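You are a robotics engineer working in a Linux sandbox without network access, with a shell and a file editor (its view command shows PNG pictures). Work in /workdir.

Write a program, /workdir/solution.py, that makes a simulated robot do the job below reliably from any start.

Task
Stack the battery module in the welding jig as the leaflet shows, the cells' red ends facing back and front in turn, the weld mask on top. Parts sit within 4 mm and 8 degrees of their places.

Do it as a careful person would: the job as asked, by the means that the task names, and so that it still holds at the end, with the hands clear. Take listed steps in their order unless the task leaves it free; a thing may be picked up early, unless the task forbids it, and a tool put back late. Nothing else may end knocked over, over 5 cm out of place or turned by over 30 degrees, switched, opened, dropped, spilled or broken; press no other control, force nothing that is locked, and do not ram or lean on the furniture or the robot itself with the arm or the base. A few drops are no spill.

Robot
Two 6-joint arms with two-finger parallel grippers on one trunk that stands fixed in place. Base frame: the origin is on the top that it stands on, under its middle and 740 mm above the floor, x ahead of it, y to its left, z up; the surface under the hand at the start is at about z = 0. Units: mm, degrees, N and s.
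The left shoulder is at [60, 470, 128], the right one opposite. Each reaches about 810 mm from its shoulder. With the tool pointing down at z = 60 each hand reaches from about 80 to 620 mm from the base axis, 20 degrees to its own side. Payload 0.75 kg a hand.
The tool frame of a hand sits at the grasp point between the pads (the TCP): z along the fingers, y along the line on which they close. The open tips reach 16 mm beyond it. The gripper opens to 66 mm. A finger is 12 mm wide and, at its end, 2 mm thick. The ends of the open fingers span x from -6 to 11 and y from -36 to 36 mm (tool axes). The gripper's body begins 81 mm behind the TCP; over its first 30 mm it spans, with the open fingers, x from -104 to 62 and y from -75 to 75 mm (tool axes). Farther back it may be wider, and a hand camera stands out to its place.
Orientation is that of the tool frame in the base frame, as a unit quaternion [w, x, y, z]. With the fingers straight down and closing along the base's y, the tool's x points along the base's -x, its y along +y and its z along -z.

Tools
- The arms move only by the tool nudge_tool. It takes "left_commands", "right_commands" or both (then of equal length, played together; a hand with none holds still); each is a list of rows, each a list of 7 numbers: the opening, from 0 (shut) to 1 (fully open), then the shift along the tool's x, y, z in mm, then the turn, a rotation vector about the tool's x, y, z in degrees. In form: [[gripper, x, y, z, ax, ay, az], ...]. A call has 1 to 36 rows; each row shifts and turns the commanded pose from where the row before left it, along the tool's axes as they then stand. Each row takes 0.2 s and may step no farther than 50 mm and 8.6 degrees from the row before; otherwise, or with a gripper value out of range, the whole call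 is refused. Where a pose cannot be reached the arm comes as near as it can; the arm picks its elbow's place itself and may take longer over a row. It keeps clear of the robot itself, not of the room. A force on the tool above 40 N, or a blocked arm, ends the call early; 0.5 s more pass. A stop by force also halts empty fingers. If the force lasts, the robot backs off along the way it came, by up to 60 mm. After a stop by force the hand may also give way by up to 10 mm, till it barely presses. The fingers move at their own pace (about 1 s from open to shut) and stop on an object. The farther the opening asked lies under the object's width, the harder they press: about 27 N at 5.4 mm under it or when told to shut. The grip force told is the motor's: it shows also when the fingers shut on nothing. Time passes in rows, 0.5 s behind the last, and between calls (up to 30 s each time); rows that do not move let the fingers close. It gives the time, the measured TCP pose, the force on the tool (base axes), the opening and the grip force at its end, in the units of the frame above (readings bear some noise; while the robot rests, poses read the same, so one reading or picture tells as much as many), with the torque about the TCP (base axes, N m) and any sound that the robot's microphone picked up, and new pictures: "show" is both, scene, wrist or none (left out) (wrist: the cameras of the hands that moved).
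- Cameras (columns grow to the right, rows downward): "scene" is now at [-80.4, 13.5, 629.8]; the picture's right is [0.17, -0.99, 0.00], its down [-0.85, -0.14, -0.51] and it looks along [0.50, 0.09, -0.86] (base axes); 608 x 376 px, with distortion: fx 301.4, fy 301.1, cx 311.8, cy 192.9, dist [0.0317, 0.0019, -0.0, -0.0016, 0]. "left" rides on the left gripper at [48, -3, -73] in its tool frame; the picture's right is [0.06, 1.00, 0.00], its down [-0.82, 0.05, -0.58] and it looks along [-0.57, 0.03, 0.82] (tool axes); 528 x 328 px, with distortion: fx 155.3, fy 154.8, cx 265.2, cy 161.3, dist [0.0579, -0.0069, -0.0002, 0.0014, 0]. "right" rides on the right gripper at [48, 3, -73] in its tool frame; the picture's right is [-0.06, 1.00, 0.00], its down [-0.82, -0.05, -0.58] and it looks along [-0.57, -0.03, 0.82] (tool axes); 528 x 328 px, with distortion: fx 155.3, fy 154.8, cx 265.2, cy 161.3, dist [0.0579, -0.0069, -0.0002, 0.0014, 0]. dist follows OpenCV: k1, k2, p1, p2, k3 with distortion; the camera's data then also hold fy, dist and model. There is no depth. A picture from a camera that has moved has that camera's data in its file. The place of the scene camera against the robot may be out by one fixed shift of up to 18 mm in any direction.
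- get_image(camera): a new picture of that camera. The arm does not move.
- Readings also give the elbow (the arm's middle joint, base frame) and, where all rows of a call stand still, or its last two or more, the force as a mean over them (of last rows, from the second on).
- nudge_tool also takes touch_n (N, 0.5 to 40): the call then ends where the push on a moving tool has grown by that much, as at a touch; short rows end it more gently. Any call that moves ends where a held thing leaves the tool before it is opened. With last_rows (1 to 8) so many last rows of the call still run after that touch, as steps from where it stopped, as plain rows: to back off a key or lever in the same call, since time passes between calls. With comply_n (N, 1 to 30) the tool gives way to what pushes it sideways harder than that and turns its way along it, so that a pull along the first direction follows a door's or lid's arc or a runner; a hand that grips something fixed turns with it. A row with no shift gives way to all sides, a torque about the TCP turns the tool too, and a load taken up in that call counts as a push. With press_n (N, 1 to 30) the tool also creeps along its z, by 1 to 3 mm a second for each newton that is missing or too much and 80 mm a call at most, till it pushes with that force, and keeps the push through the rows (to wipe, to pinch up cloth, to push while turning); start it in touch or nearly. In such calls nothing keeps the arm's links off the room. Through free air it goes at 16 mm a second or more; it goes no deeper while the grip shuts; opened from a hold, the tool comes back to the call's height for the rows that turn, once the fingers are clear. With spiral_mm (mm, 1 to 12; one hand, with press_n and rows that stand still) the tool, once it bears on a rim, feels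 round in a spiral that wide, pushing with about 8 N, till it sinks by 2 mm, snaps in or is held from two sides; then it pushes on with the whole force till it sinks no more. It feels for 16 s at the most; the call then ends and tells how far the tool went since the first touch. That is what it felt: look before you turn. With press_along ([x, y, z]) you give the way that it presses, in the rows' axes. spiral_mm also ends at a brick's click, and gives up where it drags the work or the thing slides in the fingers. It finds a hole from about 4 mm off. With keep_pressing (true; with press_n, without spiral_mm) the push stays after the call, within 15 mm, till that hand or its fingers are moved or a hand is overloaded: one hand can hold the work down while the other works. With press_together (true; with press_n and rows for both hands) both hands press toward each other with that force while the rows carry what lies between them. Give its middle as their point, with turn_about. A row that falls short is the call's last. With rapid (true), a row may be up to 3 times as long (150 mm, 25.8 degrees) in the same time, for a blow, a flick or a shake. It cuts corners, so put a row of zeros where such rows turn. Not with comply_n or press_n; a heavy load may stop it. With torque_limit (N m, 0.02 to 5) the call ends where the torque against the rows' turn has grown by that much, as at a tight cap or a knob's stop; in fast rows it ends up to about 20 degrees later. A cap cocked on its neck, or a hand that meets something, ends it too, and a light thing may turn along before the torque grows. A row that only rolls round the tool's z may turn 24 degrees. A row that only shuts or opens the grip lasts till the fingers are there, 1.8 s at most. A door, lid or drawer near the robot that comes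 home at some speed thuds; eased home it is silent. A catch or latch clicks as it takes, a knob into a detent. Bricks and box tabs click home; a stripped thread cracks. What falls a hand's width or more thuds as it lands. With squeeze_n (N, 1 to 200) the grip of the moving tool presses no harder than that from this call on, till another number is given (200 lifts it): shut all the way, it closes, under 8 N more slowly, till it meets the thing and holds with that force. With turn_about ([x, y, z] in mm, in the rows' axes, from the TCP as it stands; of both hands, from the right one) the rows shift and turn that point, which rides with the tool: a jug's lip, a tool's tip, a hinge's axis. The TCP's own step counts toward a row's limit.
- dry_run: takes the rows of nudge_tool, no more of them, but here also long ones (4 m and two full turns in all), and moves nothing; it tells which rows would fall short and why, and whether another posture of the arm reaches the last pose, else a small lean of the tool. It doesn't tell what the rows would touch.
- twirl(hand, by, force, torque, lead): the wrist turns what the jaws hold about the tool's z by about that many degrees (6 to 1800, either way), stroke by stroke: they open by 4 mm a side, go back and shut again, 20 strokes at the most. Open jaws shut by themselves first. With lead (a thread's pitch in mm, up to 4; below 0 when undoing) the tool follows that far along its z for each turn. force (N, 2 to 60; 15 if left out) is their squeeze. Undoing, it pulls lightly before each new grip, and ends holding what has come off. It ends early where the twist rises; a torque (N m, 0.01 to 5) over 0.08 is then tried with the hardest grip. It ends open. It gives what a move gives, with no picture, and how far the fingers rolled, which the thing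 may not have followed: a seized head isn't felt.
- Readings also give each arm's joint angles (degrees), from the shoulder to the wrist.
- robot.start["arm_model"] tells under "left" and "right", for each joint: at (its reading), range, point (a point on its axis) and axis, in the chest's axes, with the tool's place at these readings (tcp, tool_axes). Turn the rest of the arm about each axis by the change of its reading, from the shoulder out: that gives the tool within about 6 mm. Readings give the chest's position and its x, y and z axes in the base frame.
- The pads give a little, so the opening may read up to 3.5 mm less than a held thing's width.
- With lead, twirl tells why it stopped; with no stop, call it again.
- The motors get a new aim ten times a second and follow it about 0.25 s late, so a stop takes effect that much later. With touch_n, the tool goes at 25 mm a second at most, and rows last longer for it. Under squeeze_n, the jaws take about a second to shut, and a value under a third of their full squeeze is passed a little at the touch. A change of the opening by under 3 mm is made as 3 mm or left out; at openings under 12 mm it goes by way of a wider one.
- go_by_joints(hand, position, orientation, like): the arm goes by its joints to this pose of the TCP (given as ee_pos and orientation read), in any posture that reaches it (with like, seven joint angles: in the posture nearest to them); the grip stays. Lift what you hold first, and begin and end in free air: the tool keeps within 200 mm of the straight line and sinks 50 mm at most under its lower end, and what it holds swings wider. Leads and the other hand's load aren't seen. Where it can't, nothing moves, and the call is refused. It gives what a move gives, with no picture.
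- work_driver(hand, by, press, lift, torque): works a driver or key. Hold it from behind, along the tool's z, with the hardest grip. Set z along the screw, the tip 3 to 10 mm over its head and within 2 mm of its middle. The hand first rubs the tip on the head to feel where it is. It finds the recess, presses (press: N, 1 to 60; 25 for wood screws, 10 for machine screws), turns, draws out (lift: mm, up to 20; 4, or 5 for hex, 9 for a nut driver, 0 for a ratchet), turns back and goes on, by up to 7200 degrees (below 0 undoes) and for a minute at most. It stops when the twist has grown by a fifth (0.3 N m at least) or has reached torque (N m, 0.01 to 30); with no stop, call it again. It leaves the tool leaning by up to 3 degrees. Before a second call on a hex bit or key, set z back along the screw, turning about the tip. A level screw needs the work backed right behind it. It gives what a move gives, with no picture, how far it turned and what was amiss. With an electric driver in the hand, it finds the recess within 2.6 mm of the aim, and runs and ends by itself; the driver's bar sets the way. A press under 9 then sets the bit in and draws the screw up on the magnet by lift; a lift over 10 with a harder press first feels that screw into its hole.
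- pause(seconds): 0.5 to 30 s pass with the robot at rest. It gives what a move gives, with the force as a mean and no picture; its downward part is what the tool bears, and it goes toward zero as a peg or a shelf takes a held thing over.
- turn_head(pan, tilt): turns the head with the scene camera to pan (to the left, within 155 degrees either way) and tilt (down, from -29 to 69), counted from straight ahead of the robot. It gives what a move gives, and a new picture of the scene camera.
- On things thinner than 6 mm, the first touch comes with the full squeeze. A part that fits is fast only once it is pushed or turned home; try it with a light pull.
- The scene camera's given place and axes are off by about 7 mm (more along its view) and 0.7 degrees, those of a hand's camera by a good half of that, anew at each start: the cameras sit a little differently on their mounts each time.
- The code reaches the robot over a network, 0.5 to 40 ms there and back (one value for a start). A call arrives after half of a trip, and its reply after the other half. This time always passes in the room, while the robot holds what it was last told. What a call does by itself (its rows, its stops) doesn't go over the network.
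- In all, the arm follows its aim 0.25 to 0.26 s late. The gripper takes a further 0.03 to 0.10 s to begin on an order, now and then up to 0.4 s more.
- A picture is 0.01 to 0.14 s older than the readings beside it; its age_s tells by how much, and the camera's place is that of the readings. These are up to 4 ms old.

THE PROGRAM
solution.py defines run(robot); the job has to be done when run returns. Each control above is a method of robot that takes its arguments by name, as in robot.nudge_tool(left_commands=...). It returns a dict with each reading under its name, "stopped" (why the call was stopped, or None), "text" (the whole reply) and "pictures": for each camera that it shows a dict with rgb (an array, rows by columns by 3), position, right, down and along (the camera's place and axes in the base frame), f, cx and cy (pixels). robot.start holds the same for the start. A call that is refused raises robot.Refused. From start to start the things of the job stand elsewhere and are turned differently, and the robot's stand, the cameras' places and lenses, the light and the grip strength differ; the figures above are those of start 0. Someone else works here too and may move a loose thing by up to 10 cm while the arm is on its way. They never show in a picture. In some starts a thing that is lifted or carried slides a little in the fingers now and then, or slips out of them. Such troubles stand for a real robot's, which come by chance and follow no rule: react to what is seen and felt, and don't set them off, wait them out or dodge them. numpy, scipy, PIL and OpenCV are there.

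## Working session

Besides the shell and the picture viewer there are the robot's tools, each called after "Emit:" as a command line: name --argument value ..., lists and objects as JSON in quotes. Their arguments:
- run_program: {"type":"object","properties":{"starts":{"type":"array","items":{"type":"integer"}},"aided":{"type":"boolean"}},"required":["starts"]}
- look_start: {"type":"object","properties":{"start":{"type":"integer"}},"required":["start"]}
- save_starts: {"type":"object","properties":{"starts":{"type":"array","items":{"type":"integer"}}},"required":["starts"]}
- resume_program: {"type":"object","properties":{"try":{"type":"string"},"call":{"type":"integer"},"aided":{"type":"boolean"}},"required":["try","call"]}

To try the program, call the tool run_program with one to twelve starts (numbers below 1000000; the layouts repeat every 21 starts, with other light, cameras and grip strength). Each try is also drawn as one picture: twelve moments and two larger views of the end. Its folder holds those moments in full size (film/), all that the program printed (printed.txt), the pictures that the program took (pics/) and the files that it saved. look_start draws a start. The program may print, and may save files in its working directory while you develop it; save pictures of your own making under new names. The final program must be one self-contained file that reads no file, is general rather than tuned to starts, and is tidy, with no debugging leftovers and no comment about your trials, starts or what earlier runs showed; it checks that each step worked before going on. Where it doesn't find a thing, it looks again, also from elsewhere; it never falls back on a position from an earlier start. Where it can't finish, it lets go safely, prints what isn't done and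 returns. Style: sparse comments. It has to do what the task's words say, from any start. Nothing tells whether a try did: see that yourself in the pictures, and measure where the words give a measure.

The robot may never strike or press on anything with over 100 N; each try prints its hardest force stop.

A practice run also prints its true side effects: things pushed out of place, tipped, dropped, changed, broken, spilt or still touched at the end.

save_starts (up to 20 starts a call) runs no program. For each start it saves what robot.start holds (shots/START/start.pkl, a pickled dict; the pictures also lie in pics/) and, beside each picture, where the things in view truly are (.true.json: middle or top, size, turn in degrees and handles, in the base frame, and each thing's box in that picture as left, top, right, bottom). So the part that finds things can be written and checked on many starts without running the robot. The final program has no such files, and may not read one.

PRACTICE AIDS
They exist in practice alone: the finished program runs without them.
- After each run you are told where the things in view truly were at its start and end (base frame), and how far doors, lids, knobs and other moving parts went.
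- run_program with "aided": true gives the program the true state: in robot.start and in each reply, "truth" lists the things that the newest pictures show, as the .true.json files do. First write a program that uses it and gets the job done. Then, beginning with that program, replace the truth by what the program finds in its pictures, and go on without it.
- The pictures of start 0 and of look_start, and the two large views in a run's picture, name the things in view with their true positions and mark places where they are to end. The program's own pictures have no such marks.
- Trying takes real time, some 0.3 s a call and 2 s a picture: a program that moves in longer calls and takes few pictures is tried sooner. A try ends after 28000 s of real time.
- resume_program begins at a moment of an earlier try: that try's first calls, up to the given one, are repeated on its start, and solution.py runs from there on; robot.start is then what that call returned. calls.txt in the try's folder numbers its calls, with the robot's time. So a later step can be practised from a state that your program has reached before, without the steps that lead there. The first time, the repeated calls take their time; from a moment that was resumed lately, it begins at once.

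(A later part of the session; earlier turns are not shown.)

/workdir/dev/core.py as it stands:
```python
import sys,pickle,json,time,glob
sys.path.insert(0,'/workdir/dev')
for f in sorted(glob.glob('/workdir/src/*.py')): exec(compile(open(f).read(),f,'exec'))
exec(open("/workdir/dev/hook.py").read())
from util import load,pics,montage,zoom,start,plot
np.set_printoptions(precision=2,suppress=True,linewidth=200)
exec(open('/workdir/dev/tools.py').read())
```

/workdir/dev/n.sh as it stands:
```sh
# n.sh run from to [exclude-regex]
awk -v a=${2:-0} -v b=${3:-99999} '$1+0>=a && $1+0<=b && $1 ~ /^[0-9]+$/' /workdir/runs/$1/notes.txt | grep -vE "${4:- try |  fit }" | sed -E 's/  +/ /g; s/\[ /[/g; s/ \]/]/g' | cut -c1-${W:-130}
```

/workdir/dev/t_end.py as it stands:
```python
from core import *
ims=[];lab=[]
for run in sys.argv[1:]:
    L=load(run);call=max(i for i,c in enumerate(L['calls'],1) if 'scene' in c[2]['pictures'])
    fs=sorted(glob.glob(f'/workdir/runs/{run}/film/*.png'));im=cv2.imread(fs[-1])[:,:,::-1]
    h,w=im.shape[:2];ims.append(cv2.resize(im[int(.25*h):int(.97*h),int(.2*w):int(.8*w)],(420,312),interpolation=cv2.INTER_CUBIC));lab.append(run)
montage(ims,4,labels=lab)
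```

Emit:
run_program --starts '[97,98,99,100,101,102,103,105,106,107,108,109]'

```text
start 97: the program ran to its end; ended at 1739 s after 1207 calls; force stops 0; side effects: none; picture: runs/039_start97/film.png
truly, at the start (base frame, mm): small battery cell middle [331.0, 413.0, 65.0], turned -92.0 degrees; small battery cell middle [329.0, 351.0, 65.0], turned -92.0 degrees; small battery cell middle [327.0, 289.0, 65.0], turned -92.0 degrees; small battery cell middle [435.0, 409.0, 65.0], turned -92.0 degrees; small battery cell middle [433.0, 347.0, 65.0], turned -92.0 degrees; small battery cell middle [431.0, 285.0, 65.0], turned -92.0 degrees; insulating plate middle [291.0, -166.0, 57.0], turned -72.0 degrees; insulating plate middle [303.0, -200.0, 57.0], turned -72.0 degrees; insulating plate middle [314.0, -234.0, 57.0], turned -72.0 degrees; insulating plate middle [325.0, -268.0, 57.0], turned -72.0 degrees; insulating plate middle [336.0, -303.0, 57.0], turned -72.0 degrees; link carrier middle [66.0, -233.0, 7.0], turned 76.0 degrees; cell link middle [392.0, 172.0, 8.0], turned 90.0 degrees; cell link middle [434.0, -344.0, 8.0], turned -155.0 degrees; cell link middle [430.0, 115.0, 8.0], turned 20.0 degrees; cell link middle [354.0, -42.0, 8.0], turned 31.0 degrees
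truly, at the end (base frame, mm): small battery cell middle [248.0, 151.0, 72.0], turned -89.0 degrees; small battery cell middle [249.0, 87.0, 72.0], turned -90.0 degrees; small battery cell middle [248.0, 21.0, 72.0], turned -90.0 degrees; small battery cell middle [248.0, 119.0, 72.0], turned 90.0 degrees; small battery cell middle [248.0, 54.0, 72.0], turned 90.0 degrees; small battery cell middle [248.0, -11.0, 72.0], turned 90.0 degrees; insulating plate middle [248.0, 6.0, 63.0], turned -90.0 degrees; insulating plate middle [249.0, 37.0, 63.0], turned 90.0 degrees; insulating plate middle [249.0, 70.0, 63.0], turned -90.0 degrees; insulating plate middle [249.0, 102.0, 63.0], turned -90.0 degrees; insulating plate middle [248.0, 135.0, 63.0], turned -90.0 degrees; link carrier middle [248.0, 70.0, 127.0], turned -90.0 degrees; cell link middle [231.0, 39.0, 132.0], turned 90.0 degrees; cell link middle [230.0, 102.0, 132.0], turned -89.0 degrees; cell link middle [267.0, 6.0, 132.0], turned 90.0 degrees; black end lug middle [231.0, 166.0, 132.0], turned -90.0 degrees
calls 1207 wall 2072 cpu 151

start 98: the program ran to its end; ended at 1604 s after 1154 calls; force stops 0; side effects: none; picture: runs/039_start98/film.png
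truly, at the start (base frame, mm): small battery cell middle [290.0, 382.0, 65.0], turned -92.0 degrees; small battery cell middle [288.0, 320.0, 65.0], turned -92.0 degrees; small battery cell middle [286.0, 258.0, 65.0], turned -92.0 degrees; small battery cell middle [394.0, 379.0, 65.0], turned -92.0 degrees; small battery cell middle [392.0, 317.0, 65.0], turned -92.0 degrees; small battery cell middle [390.0, 255.0, 65.0], turned -92.0 degrees; insulating plate middle [408.0, -261.0, 57.0], turned -97.0 degrees; insulating plate middle [403.0, -297.0, 57.0], turned -97.0 degrees; insulating plate middle [398.0, -332.0, 57.0], turned -97.0 degrees; insulating plate middle [394.0, -368.0, 57.0], turned -97.0 degrees; insulating plate middle [389.0, -404.0, 57.0], turned -97.0 degrees; link carrier middle [231.0, -323.0, 7.0], turned -91.0 degrees; cell link middle [56.0, -179.0, 8.0], turned -104.0 degrees; cell link middle [305.0, -259.0, 8.0], turned -81.0 degrees; cell link middle [382.0, -22.0, 8.0], turned 81.0 degrees; cell link middle [86.0, -309.0, 8.0], turned -119.0 degrees
truly, at the end (base frame, mm): small battery cell middle [248.0, 50.0, 72.0], turned -90.0 degrees; small battery cell middle [248.0, -14.0, 72.0], turned -90.0 degrees; small battery cell middle [248.0, -79.0, 72.0], turned -90.0 degrees; small battery cell middle [248.0, 19.0, 72.0], turned 90.0 degrees; small battery cell middle [248.0, -47.0, 72.0], turned 90.0 degrees; small battery cell middle [248.0, -110.0, 72.0], turned 90.0 degrees; insulating plate middle [248.0, -94.0, 63.0], turned 90.0 degrees; insulating plate middle [249.0, -63.0, 63.0], turned 90.0 degrees; insulating plate middle [248.0, 34.0, 63.0], turned -90.0 degrees; link carrier middle [248.0, -30.0, 127.0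], turned -90.0 degrees; cell link middle [230.0, -63.0, 132.0], turned -90.0 degrees; cell link middle [231.0, 3.0, 132.0], turned 89.0 degrees; black end lug middle [230.0, 66.0, 132.0], turned -90.0 degrees; red end lug middle [230.0, -126.0, 132.0], turned -90.0 degrees; weld mask middle [248.0, -30.0, 148.0], turned 90.0 degrees; slotted rack middle [398.0, -334.0, 15.0], turned -97.0 degrees
calls 1154 wall 1774 cpu 144

start 99: the program ran to its end; ended at 1701 s after 1218 calls; force stops 0; side effects: none; picture: runs/039_start99/film.png
truly, at the start (base frame, mm): small battery cell middle [326.0, 315.0, 65.0], turned -93.0 degrees; small battery cell middle [322.0, 253.0, 65.0], turned -93.0 degrees; small battery cell middle [319.0, 191.0, 65.0], turned -93.0 degrees; small battery cell middle [430.0, 309.0, 65.0], turned -93.0 degrees; small battery cell middle [426.0, 247.0, 65.0], turned -93.0 degrees; small battery cell middle [423.0, 185.0, 65.0], turned -93.0 degrees; insulating plate middle [403.0, -237.0, 57.0], turned -90.0 degrees; insulating plate middle [403.0, -273.0, 57.0], turned -90.0 degrees; insulating plate middle [403.0, -309.0, 57.0], turned -90.0 degrees; insulating plate middle [403.0, -345.0, 57.0], turned -90.0 degrees; insulating plate middle [403.0, -381.0, 57.0], turned -90.0 degrees; link carrier middle [234.0, -326.0, 7.0], turned -78.0 degrees; cell link middle [10.0, -171.0, 8.0], turned -97.0 degrees; cell link middle [489.0, -284.0, 8.0], turned 118.0 degrees; cell link middle [366.0, -45.0, 8.0], turned -103.0 degrees; cell link middle [368.0, -151.0, 8.0], turned -80.0 degrees
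truly, at the end (base frame, mm): small battery cell middle [248.0, 50.0, 72.0], turned -90.0 degrees; small battery cell middle [248.0, -14.0, 72.0], turned -90.0 degrees; small battery cell middle [248.0, -79.0, 72.0], turned -90.0 degrees; small battery cell middle [248.0, 19.0, 72.0], turned 90.0 degrees; small battery cell middle [249.0, -47.0, 72.0], turned 90.0 degrees; small battery cell middle [248.0, -110.0, 72.0], turned 89.0 degrees; insulating plate middle [248.0, -95.0, 63.0], turned -90.0 degrees; insulating plate middle [248.0, -63.0, 63.0], turned -90.0 degrees; insulating plate middle [248.0, -30.0, 63.0], turned -90.0 degrees; insulating plate middle [248.0, 2.0, 63.0], turned -90.0 degrees; link carrier middle [248.0, -30.0, 127.0], turned -90.0 degrees; cell link middle [231.0, -62.0, 132.0], turned -90.0 degrees; cell link middle [230.0, 3.0, 132.0], turned 90.0 degrees; black end lug middle [230.0, 65.0, 132.0], turned -90.0 degrees; red end lug middle [230.0, -126.0, 132.0], turned -90.0 degrees; weld mask middle [248.0, -30.0, 148.0], turned 90.0 degrees
calls 1218 wall 1931 cpu 193

start 100: the program ran to its end; ended at 1886 s after 1328 calls; force stops 0; side effects: none; picture: runs/039_start100/film.png
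truly, at the start (base frame, mm): small battery cell middle [321.0, 390.0, 65.0], turned -94.0 degrees; small battery cell middle [317.0, 328.0, 65.0], turned -94.0 degrees; small battery cell middle [313.0, 267.0, 65.0], turned -94.0 degrees; small battery cell middle [425.0, 383.0, 65.0], turned -94.0 degrees; small battery cell middle [421.0, 322.0, 65.0], turned -94.0 degrees; small battery cell middle [417.0, 260.0, 65.0], turned -94.0 degrees; insulating plate middle [405.0, -209.0, 57.0], turned -84.0 degrees; insulating plate middle [409.0, -245.0, 57.0], turned -84.0 degrees; insulating plate middle [413.0, -281.0, 57.0], turned -84.0 degrees; insulating plate middle [417.0, -317.0, 57.0], turned -84.0 degrees; insulating plate middle [421.0, -352.0, 57.0], turned -84.0 degrees; link carrier middle [257.0, -304.0, 7.0], turned -102.0 degrees; cell link middle [354.0, 22.0, 8.0], turned -164.0 degrees; cell link middle [355.0, -24.0, 8.0], turned 176.0 degrees; cell link middle [345.0, 131.0, 8.0], turned 34.0 degrees; cell link middle [162.0, -236.0, 8.0], turned -103.0 degrees
truly, at the end (base frame, mm): small battery cell middle [248.0, 101.0, 72.0], turned -90.0 degrees; small battery cell middle [248.0, 36.0, 72.0], turned -90.0 degrees; small battery cell middle [248.0, -28.0, 72.0], turned -90.0 degrees; small battery cell middle [248.0, 69.0, 72.0], turned 90.0 degrees; small battery cell middle [249.0, -60.0, 72.0], turned 90.0 degrees; small battery cell middle [248.0, 3.0, 72.0], turned 90.0 degrees; insulating plate middle [248.0, -44.0, 63.0], turned -90.0 degrees; insulating plate middle [249.0, -12.0, 63.0], turned -90.0 degrees; insulating plate middle [248.0, 20.0, 63.0], turned -90.0 degrees; insulating plate middle [248.0, 52.0, 63.0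], turned 90.0 degrees; insulating plate middle [248.0, 85.0, 63.0], turned -90.0 degrees; link carrier middle [248.0, 20.0, 127.0], turned -90.0 degrees; cell link middle [231.0, 52.0, 132.0], turned -90.0 degrees; cell link middle [231.0, -13.0, 132.0], turned 90.0 degrees; black end lug middle [230.0, 116.0, 132.0], turned -90.0 degrees; red end lug middle [231.0, -76.0, 132.0], turned 90.0 degrees
calls 1328 wall 2293 cpu 163

start 101: the program ran to its end; ended at 1972 s after 1867 calls; force stops 0; side effects: none; picture: runs/039_start101/film.png
truly, at the start (base frame, mm): small battery cell middle [309.0, 358.0, 65.0], turned -87.0 degrees; small battery cell middle [312.0, 296.0, 65.0], turned -87.0 degrees; small battery cell middle [316.0, 234.0, 65.0], turned -87.0 degrees; small battery cell middle [413.0, 363.0, 65.0], turned -87.0 degrees; small battery cell middle [416.0, 302.0, 65.0], turned -87.0 degrees; small battery cell middle [419.0, 240.0, 65.0], turned -87.0 degrees; insulating plate middle [383.0, -237.0, 57.0], turned -88.0 degrees; insulating plate middle [384.0, -273.0, 57.0], turned -88.0 degrees; insulating plate middle [385.0, -309.0, 57.0], turned -88.0 degrees; insulating plate middle [386.0, -345.0, 57.0], turned -88.0 degrees; insulating plate middle [387.0, -381.0, 57.0], turned -88.0 degrees; link carrier middle [89.0, -268.0, 7.0], turned -46.0 degrees; cell link middle [460.0, -472.0, 8.0], turned 109.0 degrees; cell link middle [267.0, -440.0, 8.0], turned 129.0 degrees; cell link middle [358.0, -111.0, 8.0], turned -173.0 degrees; cell link middle [434.0, -92.0, 8.0], turned -137.0 degrees
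truly, at the end (base frame, mm): small battery cell middle [248.0, 51.0, 72.0], turned -90.0 degrees; small battery cell middle [248.0, -14.0, 72.0], turned -90.0 degrees; small battery cell middle [248.0, -79.0, 72.0], turned -90.0 degrees; small battery cell middle [248.0, 18.0, 72.0], turned 90.0 degrees; small battery cell middle [248.0, -45.0, 72.0], turned 90.0 degrees; small battery cell middle [248.0, -111.0, 72.0], turned 90.0 degrees; insulating plate middle [248.0, -95.0, 63.0], turned -90.0 degrees; insulating plate middle [248.0, -62.0, 63.0], turned -90.0 degrees; insulating plate middle [248.0, 2.0, 63.0], turned -90.0 degrees; insulating plate middle [248.0, 34.0, 63.0], turned 90.0 degrees; link carrier middle [248.0, -31.0, 127.0], turned -90.0 degrees; cell link middle [231.0, 2.0, 132.0], turned 90.0 degrees; cell link middle [231.0, -62.0, 132.0], turned 90.0 degrees; black end lug middle [230.0, 66.0, 132.0], turned -90.0 degrees; red end lug middle [229.0, -127.0, 132.0], turned 90.0 degrees; weld mask middle [248.0, -30.0, 148.0], turned -90.0 degrees
calls 1867 wall 2313 cpu 199

start 102: the program ran to its end; ended at 1694 s after 1231 calls; force stops 0; side effects: none; picture: runs/039_start102/film.png
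truly, at the start (base frame, mm): small battery cell middle [221.0, 327.0, 65.0], turned -83.0 degrees; small battery cell middle [228.0, 265.0, 65.0], turned -83.0 degrees; small battery cell middle [235.0, 204.0, 65.0], turned -83.0 degrees; small battery cell middle [324.0, 339.0, 65.0], turned -83.0 degrees; small battery cell middle [331.0, 278.0, 65.0], turned -83.0 degrees; small battery cell middle [339.0, 216.0, 65.0], turned -83.0 degrees; insulating plate middle [320.0, -244.0, 57.0], turned -92.0 degrees; insulating plate middle [319.0, -280.0, 57.0], turned -92.0 degrees; insulating plate middle [318.0, -316.0, 57.0], turned -92.0 degrees; insulating plate middle [317.0, -352.0, 57.0], turned -92.0 degrees; insulating plate middle [316.0, -388.0, 57.0], turned -92.0 degrees; link carrier middle [10.0, -259.0, 7.0], turned 83.0 degrees; cell link middle [104.0, -285.0, 8.0], turned 119.0 degrees; cell link middle [404.0, -408.0, 8.0], turned 173.0 degrees; cell link middle [341.0, -116.0, 8.0], turned -42.0 degrees; cell link middle [447.0, -328.0, 8.0], turned -1.0 degrees
truly, at the end (base frame, mm): small battery cell middle [148.0, -79.0, 72.0], turned -90.0 degrees; small battery cell middle [148.0, 50.0, 72.0], turned -90.0 degrees; small battery cell middle [148.0, 18.0, 72.0], turned 90.0 degrees; small battery cell middle [148.0, -14.0, 72.0], turned -90.0 degrees; small battery cell middle [148.0, -45.0, 72.0], turned 90.0 degrees; small battery cell middle [148.0, -110.0, 72.0], turned 90.0 degrees; insulating plate middle [149.0, -94.0, 63.0], turned -90.0 degrees; insulating plate middle [148.0, -62.0, 63.0], turned -90.0 degrees; insulating plate middle [148.0, -30.0, 63.0], turned -90.0 degrees; insulating plate middle [148.0, 34.0,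 63.0], turned -90.0 degrees; link carrier middle [148.0, -30.0, 127.0], turned -90.0 degrees; cell link middle [131.0, -62.0, 132.0], turned -90.0 degrees; cell link middle [131.0, 3.0, 132.0], turned 90.0 degrees; black end lug middle [131.0, 65.0, 132.0], turned 90.0 degrees; red end lug middle [130.0, -127.0, 132.0], turned 90.0 degrees; weld mask middle [148.0, -31.0, 148.0], turned 90.0 degrees
calls 1231 wall 1920 cpu 176

start 103: the program ran to its end; ended at 1484 s after 1080 calls; force stops 0; side effects: none; picture: runs/039_start103/film.png
truly, at the start (base frame, mm): small battery cell middle [345.0, 319.0, 65.0], turned -98.0 degrees; small battery cell middle [336.0, 258.0, 65.0], turned -98.0 degrees; small battery cell middle [326.0, 197.0, 65.0], turned -98.0 degrees; small battery cell middle [448.0, 304.0, 65.0], turned -98.0 degrees; small battery cell middle [438.0, 243.0, 65.0], turned -98.0 degrees; small battery cell middle [429.0, 181.0, 65.0], turned -98.0 degrees; insulating plate middle [327.0, -211.0, 57.0], turned -82.0 degrees; insulating plate middle [331.0, -247.0, 57.0], turned -82.0 degrees; insulating plate middle [336.0, -282.0, 57.0], turned -82.0 degrees; insulating plate middle [341.0, -318.0, 57.0], turned -82.0 degrees; insulating plate middle [346.0, -354.0, 57.0], turned -82.0 degrees; link carrier middle [219.0, -345.0, 7.0], turned -92.0 degrees; cell link middle [371.0, -546.0, 8.0], turned 75.0 degrees; cell link middle [431.0, 16.0, 8.0], turned 123.0 degrees; cell link middle [380.0, -25.0, 8.0], turned 112.0 degrees; cell link middle [386.0, -89.0, 8.0], turned 17.0 degrees
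truly, at the end (base frame, mm): small battery cell middle [248.0, 51.0, 72.0], turned -90.0 degrees; small battery cell middle [248.0, -14.0, 72.0], turned -90.0 degrees; small battery cell middle [248.0, -79.0, 72.0], turned -90.0 degrees; small battery cell middle [248.0, 19.0, 72.0], turned 90.0 degrees; small battery cell middle [248.0, -46.0, 72.0], turned 91.0 degrees; small battery cell middle [248.0, -111.0, 72.0], turned 90.0 degrees; insulating plate middle [248.0, -95.0, 63.0], turned -90.0 degrees; insulating plate middle [247.0, -62.0, 63.0], turned -90.0 degrees; insulating plate middle [249.0, -30.0, 63.0], turned -90.0 degrees; insulating plate middle [248.0, 2.0, 63.0], turned -90.0 degrees; insulating plate middle [248.0, 35.0, 63.0], turned 90.0 degrees; link carrier middle [248.0, -30.0, 127.0], turned -90.0 degrees; cell link middle [231.0, -63.0, 132.0], turned -90.0 degrees; cell link middle [231.0, 2.0, 132.0], turned 90.0 degrees; cell link middle [266.0, -30.0, 132.0], turned 90.0 degrees; black end lug middle [231.0, 67.0, 132.0], turned -90.0 degrees
calls 1080 wall 1618 cpu 130

start 105: the program ran to its end; ended at 3940 s after 1896 calls; force stops 0; side effects: none; picture: runs/039_start105/film.png
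truly, at the start (base frame, mm): small battery cell middle [363.0, 453.0, 65.0], turned -88.0 degrees; small battery cell middle [366.0, 391.0, 65.0], turned -88.0 degrees; small battery cell middle [368.0, 329.0, 65.0], turned -88.0 degrees; small battery cell middle [467.0, 457.0, 65.0], turned -88.0 degrees; small battery cell middle [469.0, 395.0, 65.0], turned -88.0 degrees; small battery cell middle [472.0, 333.0, 65.0], turned -88.0 degrees; insulating plate middle [412.0, -143.0, 57.0], turned -92.0 degrees; insulating plate middle [411.0, -179.0, 57.0], turned -92.0 degrees; insulating plate middle [410.0, -215.0, 57.0], turned -92.0 degrees; insulating plate middle [408.0, -251.0, 57.0], turned -92.0 degrees; insulating plate middle [407.0, -287.0, 57.0], turned -92.0 degrees; link carrier middle [169.0, -305.0, 7.0], turned -166.0 degrees; cell link middle [319.0, 43.0, 8.0], turned 73.0 degrees; cell link middle [434.0, 14.0, 8.0], turned -130.0 degrees; cell link middle [259.0, -181.0, 8.0], turned 126.0 degrees; cell link middle [417.0, -82.0, 8.0], turned 140.0 degrees
truly, at the end (base frame, mm): small battery cell middle [248.0, 151.0, 72.0], turned -90.0 degrees; small battery cell middle [248.0, 86.0, 72.0], turned -90.0 degrees; small battery cell middle [248.0, 21.0, 72.0], turned -90.0 degrees; small battery cell middle [248.0, 119.0, 72.0], turned 91.0 degrees; small battery cell middle [248.0, 55.0, 72.0], turned 90.0 degrees; small battery cell middle [248.0, -10.0, 72.0], turned 90.0 degrees; insulating plate middle [248.0, 6.0, 63.0], turned 90.0 degrees; insulating plate middle [248.0, 38.0, 63.0], turned -90.0 degrees; insulating plate middle [248.0, 70.0, 63.0], turned 90.0 degrees; insulating plate middle [248.0, 102.0, 63.0], turned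 90.0 degrees; insulating plate middle [248.0, 135.0, 63.0], turned 90.0 degrees; link carrier middle [248.0, 70.0, 127.0], turned -90.0 degrees; cell link middle [266.0, 135.0, 132.0], turned -89.0 degrees; cell link middle [231.0, 37.0, 132.0], turned 91.0 degrees; cell link middle [266.0, 71.0, 132.0], turned 90.0 degrees; cell link middle [232.0, 101.0, 132.0], turned 90.0 degrees
Stopped because no mask was found. Not placed: mask.
calls 1896 wall 4369 cpu 985

start 106: the program ran to its end; ended at 1652 s after 1188 calls; force stops 0; side effects: none; picture: runs/039_start106/film.png
truly, at the start (base frame, mm): small battery cell middle [281.0, 269.0, 65.0], turned -89.0 degrees; small battery cell middle [282.0, 207.0, 65.0], turned -89.0 degrees; small battery cell middle [283.0, 145.0, 65.0], turned -89.0 degrees; small battery cell middle [385.0, 271.0, 65.0], turned -89.0 degrees; small battery cell middle [386.0, 209.0, 65.0], turned -89.0 degrees; small battery cell middle [387.0, 147.0, 65.0], turned -89.0 degrees; insulating plate middle [286.0, -350.0, 57.0], turned -78.0 degrees; insulating plate middle [294.0, -386.0, 57.0], turned -78.0 degrees; insulating plate middle [301.0, -421.0, 57.0], turned -78.0 degrees; insulating plate middle [309.0, -456.0, 57.0], turned -78.0 degrees; insulating plate middle [317.0, -491.0, 57.0], turned -78.0 degrees; link carrier middle [191.0, -376.0, 7.0], turned -91.0 degrees; cell link middle [386.0, -35.0, 8.0], turned -144.0 degrees; cell link middle [342.0, -172.0, 8.0], turned -67.0 degrees; cell link middle [503.0, -391.0, 8.0], turned -136.0 degrees; cell link middle [110.0, -357.0, 8.0], turned 158.0 degrees
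truly, at the end (base frame, mm): small battery cell middle [198.0, 1.0, 72.0], turned -90.0 degrees; small battery cell middle [198.0, -64.0, 72.0], turned -90.0 degrees; small battery cell middle [198.0, -31.0, 72.0], turned 90.0 degrees; small battery cell middle [198.0, -127.0, 72.0], turned -90.0 degrees; small battery cell middle [199.0, -95.0, 72.0], turned 90.0 degrees; small battery cell middle [198.0, -161.0, 72.0], turned 90.0 degrees; insulating plate middle [198.0, -112.0, 63.0], turned -90.0 degrees; insulating plate middle [197.0, -48.0, 63.0], turned -90.0 degrees; insulating plate middle [198.0, -80.0, 63.0], turned -90.0 degrees; insulating plate middle [199.0, -145.0, 63.0], turned -90.0 degrees; link carrier middle [199.0, -79.0, 127.0], turned -90.0 degrees; cell link middle [181.0, -48.0, 132.0], turned 90.0 degrees; cell link middle [180.0, -112.0, 132.0], turned 89.0 degrees; black end lug middle [180.0, 16.0, 132.0], turned -90.0 degrees; red end lug middle [181.0, -176.0, 132.0], turned -90.0 degrees; weld mask middle [198.0, -80.0, 148.0], turned -90.0 degrees
calls 1188 wall 1912 cpu 158

start 107: the program ran to its end; ended at 1777 s after 1260 calls; force stops 0; side effects: none; picture: runs/039_start107/film.png
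truly, at the start (base frame, mm): small battery cell middle [290.0, 306.0, 65.0], turned -87.0 degrees; small battery cell middle [293.0, 244.0, 65.0], turned -87.0 degrees; small battery cell middle [297.0, 182.0, 65.0], turned -87.0 degrees; small battery cell middle [394.0, 312.0, 65.0], turned -87.0 degrees; small battery cell middle [397.0, 250.0, 65.0], turned -87.0 degrees; small battery cell middle [401.0, 188.0, 65.0], turned -87.0 degrees; insulating plate middle [385.0, -238.0, 57.0], turned -93.0 degrees; insulating plate middle [384.0, -274.0, 57.0], turned -93.0 degrees; insulating plate middle [382.0, -310.0, 57.0], turned -93.0 degrees; insulating plate middle [380.0, -346.0, 57.0], turned -93.0 degrees; insulating plate middle [378.0, -382.0, 57.0], turned -93.0 degrees; link carrier middle [109.0, -287.0, 7.0], turned -37.0 degrees; cell link middle [65.0, 48.0, 8.0], turned 91.0 degrees; cell link middle [350.0, 19.0, 8.0], turned 35.0 degrees; cell link middle [55.0, -138.0, 8.0], turned -151.0 degrees; cell link middle [328.0, -57.0, 8.0], turned 162.0 degrees
truly, at the end (base frame, mm): small battery cell middle [198.0, 51.0, 72.0], turned -90.0 degrees; small battery cell middle [198.0, -15.0, 72.0], turned -90.0 degrees; small battery cell middle [198.0, 18.0, 72.0], turned 90.0 degrees; small battery cell middle [198.0, -78.0, 72.0], turned -90.0 degrees; small battery cell middle [198.0, -46.0, 72.0], turned 90.0 degrees; small battery cell middle [198.0, -110.0, 72.0], turned 90.0 degrees; insulating plate middle [199.0, -94.0, 63.0], turned 90.0 degrees; insulating plate middle [199.0, -62.0, 63.0], turned 90.0 degrees; insulating plate middle [199.0, 34.0, 63.0], turned 90.0 degrees; link carrier middle [198.0, -29.0, 127.0], turned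 -90.0 degrees; cell link middle [180.0, -62.0, 132.0], turned 90.0 degrees; cell link middle [181.0, 1.0, 132.0], turned 90.0 degrees; black end lug middle [179.0, 66.0, 132.0], turned -89.0 degrees; red end lug middle [179.0, -126.0, 132.0], turned -90.0 degrees; weld mask middle [198.0, -31.0, 148.0], turned 90.0 degrees; slotted rack middle [382.0, -311.0, 15.0], turned -93.0 degrees
calls 1260 wall 2061 cpu 194

start 108: the program ran to its end; ended at 1795 s after 1225 calls; force stops 0; side effects: none; picture: runs/039_start108/film.png
truly, at the start (base frame, mm): small battery cell middle [341.0, 406.0, 65.0], turned -93.0 degrees; small battery cell middle [338.0, 344.0, 65.0], turned -93.0 degrees; small battery cell middle [334.0, 282.0, 65.0], turned -93.0 degrees; small battery cell middle [445.0, 400.0, 65.0], turned -93.0 degrees; small battery cell middle [442.0, 338.0, 65.0], turned -93.0 degrees; small battery cell middle [438.0, 276.0, 65.0], turned -93.0 degrees; insulating plate middle [402.0, -177.0, 57.0], turned -88.0 degrees; insulating plate middle [403.0, -213.0, 57.0], turned -88.0 degrees; insulating plate middle [405.0, -249.0, 57.0], turned -88.0 degrees; insulating plate middle [406.0, -285.0, 57.0], turned -88.0 degrees; insulating plate middle [408.0, -321.0, 57.0], turned -88.0 degrees; link carrier middle [201.0, -285.0, 7.0], turned -91.0 degrees; cell link middle [488.0, -261.0, 8.0], turned -132.0 degrees; cell link middle [33.0, -178.0, 8.0], turned -73.0 degrees; cell link middle [316.0, -309.0, 8.0], turned 180.0 degrees; cell link middle [377.0, -16.0, 8.0], turned -33.0 degrees
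truly, at the end (base frame, mm): small battery cell middle [248.0, 101.0, 72.0], turned -90.0 degrees; small battery cell middle [248.0, 36.0, 72.0], turned -90.0 degrees; small battery cell middle [248.0, -28.0, 72.0], turned -90.0 degrees; small battery cell middle [248.0, 67.0, 72.0], turned 90.0 degrees; small battery cell middle [248.0, -61.0, 72.0], turned 90.0 degrees; small battery cell middle [248.0, 5.0, 72.0], turned 90.0 degrees; insulating plate middle [249.0, -44.0, 63.0], turned -90.0 degrees; insulating plate middle [248.0, -12.0, 63.0], turned -90.0 degrees; insulating plate middle [248.0, 20.0, 63.0], turned -90.0 degrees; insulating plate middle [248.0, 52.0, 63.0], turned -90.0 degrees; insulating plate middle [247.0, 84.0, 63.0], turned -90.0 degrees; link carrier middle [248.0, 20.0, 127.0], turned -90.0 degrees; cell link middle [231.0, -11.0, 132.0], turned 90.0 degrees; cell link middle [230.0, 51.0, 132.0], turned -90.0 degrees; black end lug middle [229.0, 117.0, 132.0], turned -90.0 degrees; red end lug middle [230.0, -76.0, 132.0], turned 90.0 degrees
calls 1225 wall 2170 cpu 188

start 109: the program ran to its end; ended at 1648 s after 1263 calls; force stops 0; side effects: none; picture: runs/039_start109/film.png
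truly, at the start (base frame, mm): small battery cell middle [334.0, 304.0, 65.0], turned -102.0 degrees; small battery cell middle [321.0, 243.0, 65.0], turned -102.0 degrees; small battery cell middle [308.0, 183.0, 65.0], turned -102.0 degrees; small battery cell middle [436.0, 282.0, 65.0], turned -102.0 degrees; small battery cell middle [423.0, 222.0, 65.0], turned -102.0 degrees; small battery cell middle [410.0, 161.0, 65.0], turned -102.0 degrees; insulating plate middle [347.0, -229.0, 57.0], turned -79.0 degrees; insulating plate middle [354.0, -264.0, 57.0], turned -79.0 degrees; insulating plate middle [361.0, -299.0, 57.0], turned -79.0 degrees; insulating plate middle [368.0, -335.0, 57.0], turned -79.0 degrees; insulating plate middle [375.0, -370.0, 57.0], turned -79.0 degrees; link carrier middle [228.0, -343.0, 7.0], turned -92.0 degrees; cell link middle [456.0, -431.0, 8.0], turned -22.0 degrees; cell link middle [126.0, -231.0, 8.0], turned 127.0 degrees; cell link middle [282.0, -511.0, 8.0], turned 31.0 degrees; cell link middle [136.0, -53.0, 8.0], turned 89.0 degrees
truly, at the end (base frame, mm): small battery cell middle [248.0, 51.0, 72.0], turned -90.0 degrees; small battery cell middle [248.0, -14.0, 72.0], turned -90.0 degrees; small battery cell middle [248.0, -79.0, 72.0], turned -90.0 degrees; small battery cell middle [248.0, 18.0, 72.0], turned 90.0 degrees; small battery cell middle [248.0, -46.0, 72.0], turned 91.0 degrees; small battery cell middle [248.0, -111.0, 72.0], turned 90.0 degrees; insulating plate middle [247.0, -95.0, 63.0], turned -90.0 degrees; insulating plate middle [248.0, -62.0, 63.0], turned -90.0 degrees; insulating plate middle [249.0, -30.0, 63.0], turned -90.0 degrees; insulating plate middle [249.0,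 2.0, 63.0], turned -90.0 degrees; insulating plate middle [248.0, 34.0, 63.0], turned 90.0 degrees; link carrier middle [248.0, -29.0, 127.0], turned -90.0 degrees; cell link middle [230.0, -64.0, 132.0], turned 90.0 degrees; cell link middle [265.0, -94.0, 132.0], turned -90.0 degrees; cell link middle [231.0, 1.0, 132.0], turned -90.0 degrees; black end lug middle [231.0, 66.0, 132.0], turned 90.0 degrees
calls 1263 wall 1884 cpu 133
```

```bash
cd /workdir; for d in runs/039*; do echo "== $d $(grep -c ' carry ' $d/notes.txt) $(grep TROUBLE $d/notes.txt | sed 's/TROUBLE//' | cut -c1-70 | tr '\n' '|')"; done; c=$(grep checkpoint runs/039_start105/notes.txt | tail -1 | cut -d' ' -f1); W=150 bash dev/n.sh 039_start105 $c 9999 ' try ' | head -90; cd dev; python t_end.py $(cd ../runs; ls -d 039*)
```

```text
== runs/039_start100 26 568  the cell does not go down|757  the link is not where it should be|
== runs/039_start101 25 882  the link hangs too low in the fingers|898  the link is not where it should be|
== runs/039_start102 22 1117  no hand can bring the mask to its place|
== runs/039_start103 21 
== runs/039_start105 28 237  a pose is out of reach|706  the link is not where it should be|1228  the left arm stopped: stopped in row 18 (left hand): the held th|1259  the left arm stopped: stopped in row 7 (left hand): the held thi|1423  no mask was found|1503  no mask was found|1587  no mask was found|1658  no mask was found|1748  no mask was found|1822  no mask was found|1896  no mask was found|
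== runs/039_start106 24 
== runs/039_start107 22 
== runs/039_start108 23 533  the cell hangs too low in the fingers|694  the cell is not where it should be|
== runs/039_start109 22 
== runs/039_start97 25 651  the carrier is not where it should be|
== runs/039_start98 22 862  the link is not where it should be|
== runs/039_start99 23 1146  the left arm stopped: stopped in row 8 (left hand): the held thi|
1172 fit 460 jig 0.62 108 [0.8 0.5 0.2 0.2 -0.4 -0.] chi 2.40
1172 fit 461 red link 0.58 56 [-0.2 0.2 -0.2 -0.2 -0.2 0.1] chi 0.60
1172 placed red link [-0.2 0.2 -0.2 -0.2 -0.2 0.1]
1172 checkpoint 1
1210 carry mask left [233.3 422.7 0.1 -0. -0. 168.6] lean 0.00 15.40 0.00 False
1213 fit 462 mask 0.77 233 [-1.2 -0.6 -0.7 -0.1 0.2 -0.2] chi 1.13
1215 fit 463 mask 0.72 208 [-0.2 0.3 -0.2 -0.1 0.1 -0.1] chi 1.02
1216 grip miss [-0.3 -0.2 -0.8 0. 0.2 -0.3]
1217 width 13.80
1219 fit 464 mask held 0.51 132 [-0. 0.3 -0.8 -0. 0.1 -0.2] chi 0.99
1219 depth 17.50 17.14
1219 put mask True [0. 0. 127.2 0. 0. 0.]
1228 STOPPED stopped in row 18 (left hand): the held thing left the tool; the commanded pose is now the measured one
1228 TROUBLE the left arm stopped: stopped in row 18 (left hand): the held thing left the tool; the commanded pose is now the measured one
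1232 leads mask 0.51 [327. 283.3] mask 0.38 [327. 238.3]
1238 fit 465 mask 0.68 184 [-1. 1.8 -3.1 -0. 0.6 -0.7] chi 1.22
1238 fit 466 mask 0.69 162 [-0. 0.2 0.2 -0.1 -0.2 0.] chi 0.56
1238 fit 467 mask 0.56 160 [0.5 0.5 0. 0.1 0.1 0.] chi 1.32
1238 tumble 0.97 [78.4 52.3 78.7] False [325.8 288.2 17.2] [-0. 0. 1.]
1248 carry mask left [325.8 288.2 0. -0. -0. 77.3] lean 0.00 15.40 0.00 False
1250 fit 468 mask 0.71 209 [-0.1 0.2 -0.7 0.2 0.1 0.1] chi 1.01
1252 fit 469 mask 0.66 188 [-0. 0.2 -0. 0. -0.1 -0.] chi 0.55
1255 grip miss [0.1 -0.5 -0.2 -0.2 0.1 -0.2]
1256 width 13.80
1258 fit 470 mask held 0.47 133 [-0. 0.7 -0.5 0.2 -0.1 0.] chi 0.84
1258 depth 17.50 19.13
1258 put mask True [0. 0. 127.2 0. 0. 0.]
1259 STOPPED stopped in row 7 (left hand): the held thing left the tool; the commanded pose is now the measured one
1259 TROUBLE the left arm stopped: stopped in row 7 (left hand): the held thing left the tool; the commanded pose is now the measured one
1263 leads mask 0.46 [330. 244.3] mask 0.32 [333. 283.3]
1277 fit 471 jig 0.57 178 [-7. -2.2 12.2 -0.1 0.4 0.2] chi 1.54
1277 leads mask 0.30 [282. 244.3] mask 0.28 [381. 190.3]
1283 tumble 0.54 [-0. -2.3 -0.] True [182.4 337.1 124.5] [-0.3 -0.9 0.3]
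1289 tumble 0.42 [-0. -11.8 -33.5] True [348.5 190. 198.7] [-0.3 -0.8 0.5]
1291 leads mask 0.32 [375. 106.3] mask 0.29 [378. 196.3]
1298 leads mask 0.20 [315. -25.7] mask 0.18 [351. -22.7]
1301 leads mask 0.20 [465. 643.3] mask 0.20 [498. 640.3]
1304 leads mask 0.20 [534. -502.7] mask 0.20 [567. -514.7]
1306 leads
1308 leads
1310 leads mask 0.20 [615. -493.7] mask 0.20 [648. -505.7]
1312 leads mask 0.13 [336. -268.7] mask 0.12 [351. -220.7]
1314 leads
1317 leads mask 0.19 [54. -22.7] mask 0.13 [48. 25.3]
1322 leads mask 0.30 [318. 217.3] mask 0.27 [339. 262.3]
1326 leads mask 0.44 [333. 214.3] mask 0.37 [297. 238.3]
1328 leads mask 0.20 [468. 637.3] mask 0.20 [501. 637.3]
1330 leads mask 0.55 [354. 229.3] mask 0.44 [306. 259.3]
1336 tumble 0.45 [-0. -0. -38.] True [358. 222.4 213.6] [-0.5 0.6 0.6]
1342 tumble 0.59 [-0. -0. -2.2] True [467.9 174. 193.] [-0.2 -0.9 0.4]
1344 fit 472 jig 0.59 182 [-8. -6. 11.8 -0.2 0.4 0.2] chi 1.55
1344 leads mask 0.31 [342. 232.3] mask 0.29 [378. 190.3]
1345 fit 473 jig 0.60 173 [-8.5 1.1 10.2 0.1 0.5 0.2] chi 1.43
1345 leads mask 0.30 [384. 190.3] mask 0.29 [345. 235.3]
1347 leads mask 0.33 [336. 241.3] mask 0.28 [330. 208.3]
1353 tumble 0.16 [-4.5 -21.2 -2.8] True [454.7 220.6 201.9] [-1. 0.1 0.3]
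1360 tumble 0.40 [-9.1 -11.7 -31.9] True [213. 218. 156.] [-0.7 0.1 0.7]
1362 fit 474 jig 0.57 178 [-7.2 -2.2 12.4 -0.1 0.5 0.3] chi 1.67
1362 leads mask 0.29 [378. 190.3] mask 0.28 [282. 244.3]
1374 tumble 0.79 [-0. -7.8 -32.3] True [253.9 273.9 119.7] [0.6 0.8 0.1]
1376 leads mask 0.34 [375. 106.3] mask 0.29 [369. 199.3]
1383 leads mask 0.20 [315. -28.7] mask 0.17 [348. -31.7]
1386 leads mask 0.20 [465. 643.3] mask 0.20 [498. 640.3]
1389 leads mask 0.20 [537. -505.7] mask 0.20 [570. -514.7]
1391 leads
1393 leads
1395 leads mask 0.20 [609. -493.7] mask 0.20 [642. -505.7]
1397 leads mask 0.13 [348. -217.7] mask 0.12 [342. -268.7]
1399 leads
1402 leads mask 0.20 [51. -25.7] mask 0.14 [60. 7.3]
1407 leads mask 0.33 [321. 223.3] mask 0.28 [339. 256.3]
1409 leads mask 0.46 [333. 214.3] mask 0.38 [297. 238.3]
1411 leads mask 0.20 [468. 640.3] mask 0.20 [501. 640.3]
1413 leads mask 0.52 [336. 241.3] mask 0.43 [372. 220.3]
1420 tumble 0.68 [-6. -2.6 -1.] True [443.2 168.9 146.3] [0.3 -0.8 0.6]
1422 fit 475 jig 0.59 181 [-8. -5.9 12.2 -0.2 0.4 0.2] chi 1.55
1422 leads mask 0.29 [282. 244.3] mask 0.29 [345. 235.3]
1423 fit 476 jig 0.56 196 [-8.7 1.1 10.7 0. 0.5 0.2] chi 1.46
1423 leads mask 0.31 [345. 235.3] mask 0.29 [378. 193.3]
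1423 TROUBLE no mask was found
1425 leads mask 0.25 [462. 154.3] mask 0.23 [495. 148.3]
1433 fit 477 jig 0.57 178 [-7.4 -2.3 12.4 -0. 0.5 0.2] chi 1.68
1433 leads mask 0.30 [282. 244.3] mask 0.28 [381. 190.3]
1445 leads mask 0.35 [375. 106.3] mask 0.28 [369. 199.3]
1452 leads mask 0.20 [315. -28.7] mask 0.17 [348. -25.7]
1455 leads mask 0.20 [465. 640.3] mask 0.20 [498. 640.3]
1458 leads mask 0.20 [537. -505.7] mask 0.20 [570. -514.7]
1460 leads
1462 leads
1464 leads mask 0.20 [612. -493.7] mask 0.20 [645. -505.7]
```

View /workdir/pics/a.png

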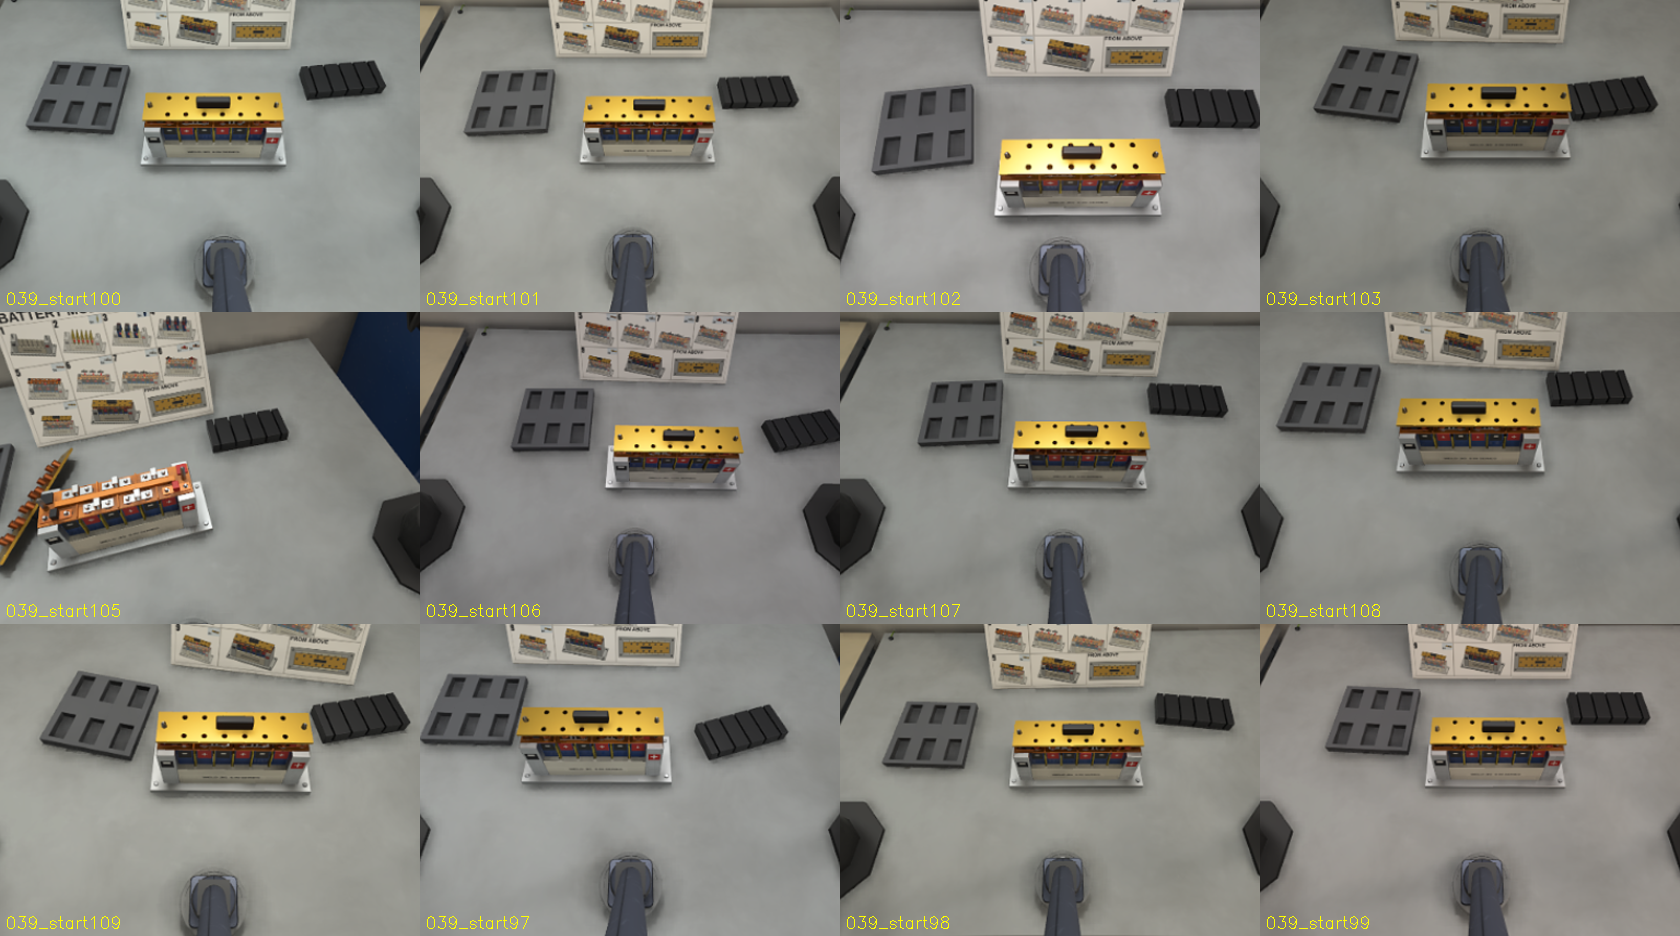

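```bash
cd /workdir; ls runs/039_start105/pics | grep -E '^(12[56]|13[23])' | grep png | tr '\n' ' '; python - <<'E'
import glob,cv2,numpy as np
fs=[sorted(glob.glob(f'/workdir/runs/039_start105/pics/*{n}_*.png')) for n in (1263,1322,1326,1330)]
print(fs)
E
```

```text
125_left.png 1322_left.png 1327_left.png 1329_left.png 1331_left.png 1333_left.png 1335_left.png 1337_left.png 1339_left.png 133_left.png [[], ['/workdir/runs/039_start105/pics/1322_left.png'], [], []]
```

```bash
cd /workdir; ls runs/039_start105/pics | grep png | sort -n | awk -F_ '$1>=1255 && $1<1340' | tr '\n' ' '; python - <<'E'
import glob,cv2,numpy as np
fs=sorted((int(f.split('/')[-1].split('_')[0]),f) for f in glob.glob('/workdir/runs/039_start105/pics/*.png') if f.split('/')[-1][0].isdigit())
fs=[f for n,f in fs if 1259<n<1340]
ims=[cv2.resize(cv2.imread(f),(528,328)) for f in fs[:9]]
for i,f in zip(ims,fs): cv2.putText(i,f.split('/')[-1],(5,20),0,.6,(0,255,255),1)
cv2.imwrite('/workdir/pics/a.png',np.vstack([np.hstack(ims[k:k+3]) for k in (0,3,6)]))
E
```

```text
1276_left.png 1278_left.png 1282_left.png 1295_left.png 1297_left.png 1299_left.png 1301_left.png 1313_left.png 1315_left.png 1322_left.png 1327_left.png 1329_left.png 1331_left.png 1333_left.png 1335_left.png 1337_left.png 1339_left.png 
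```

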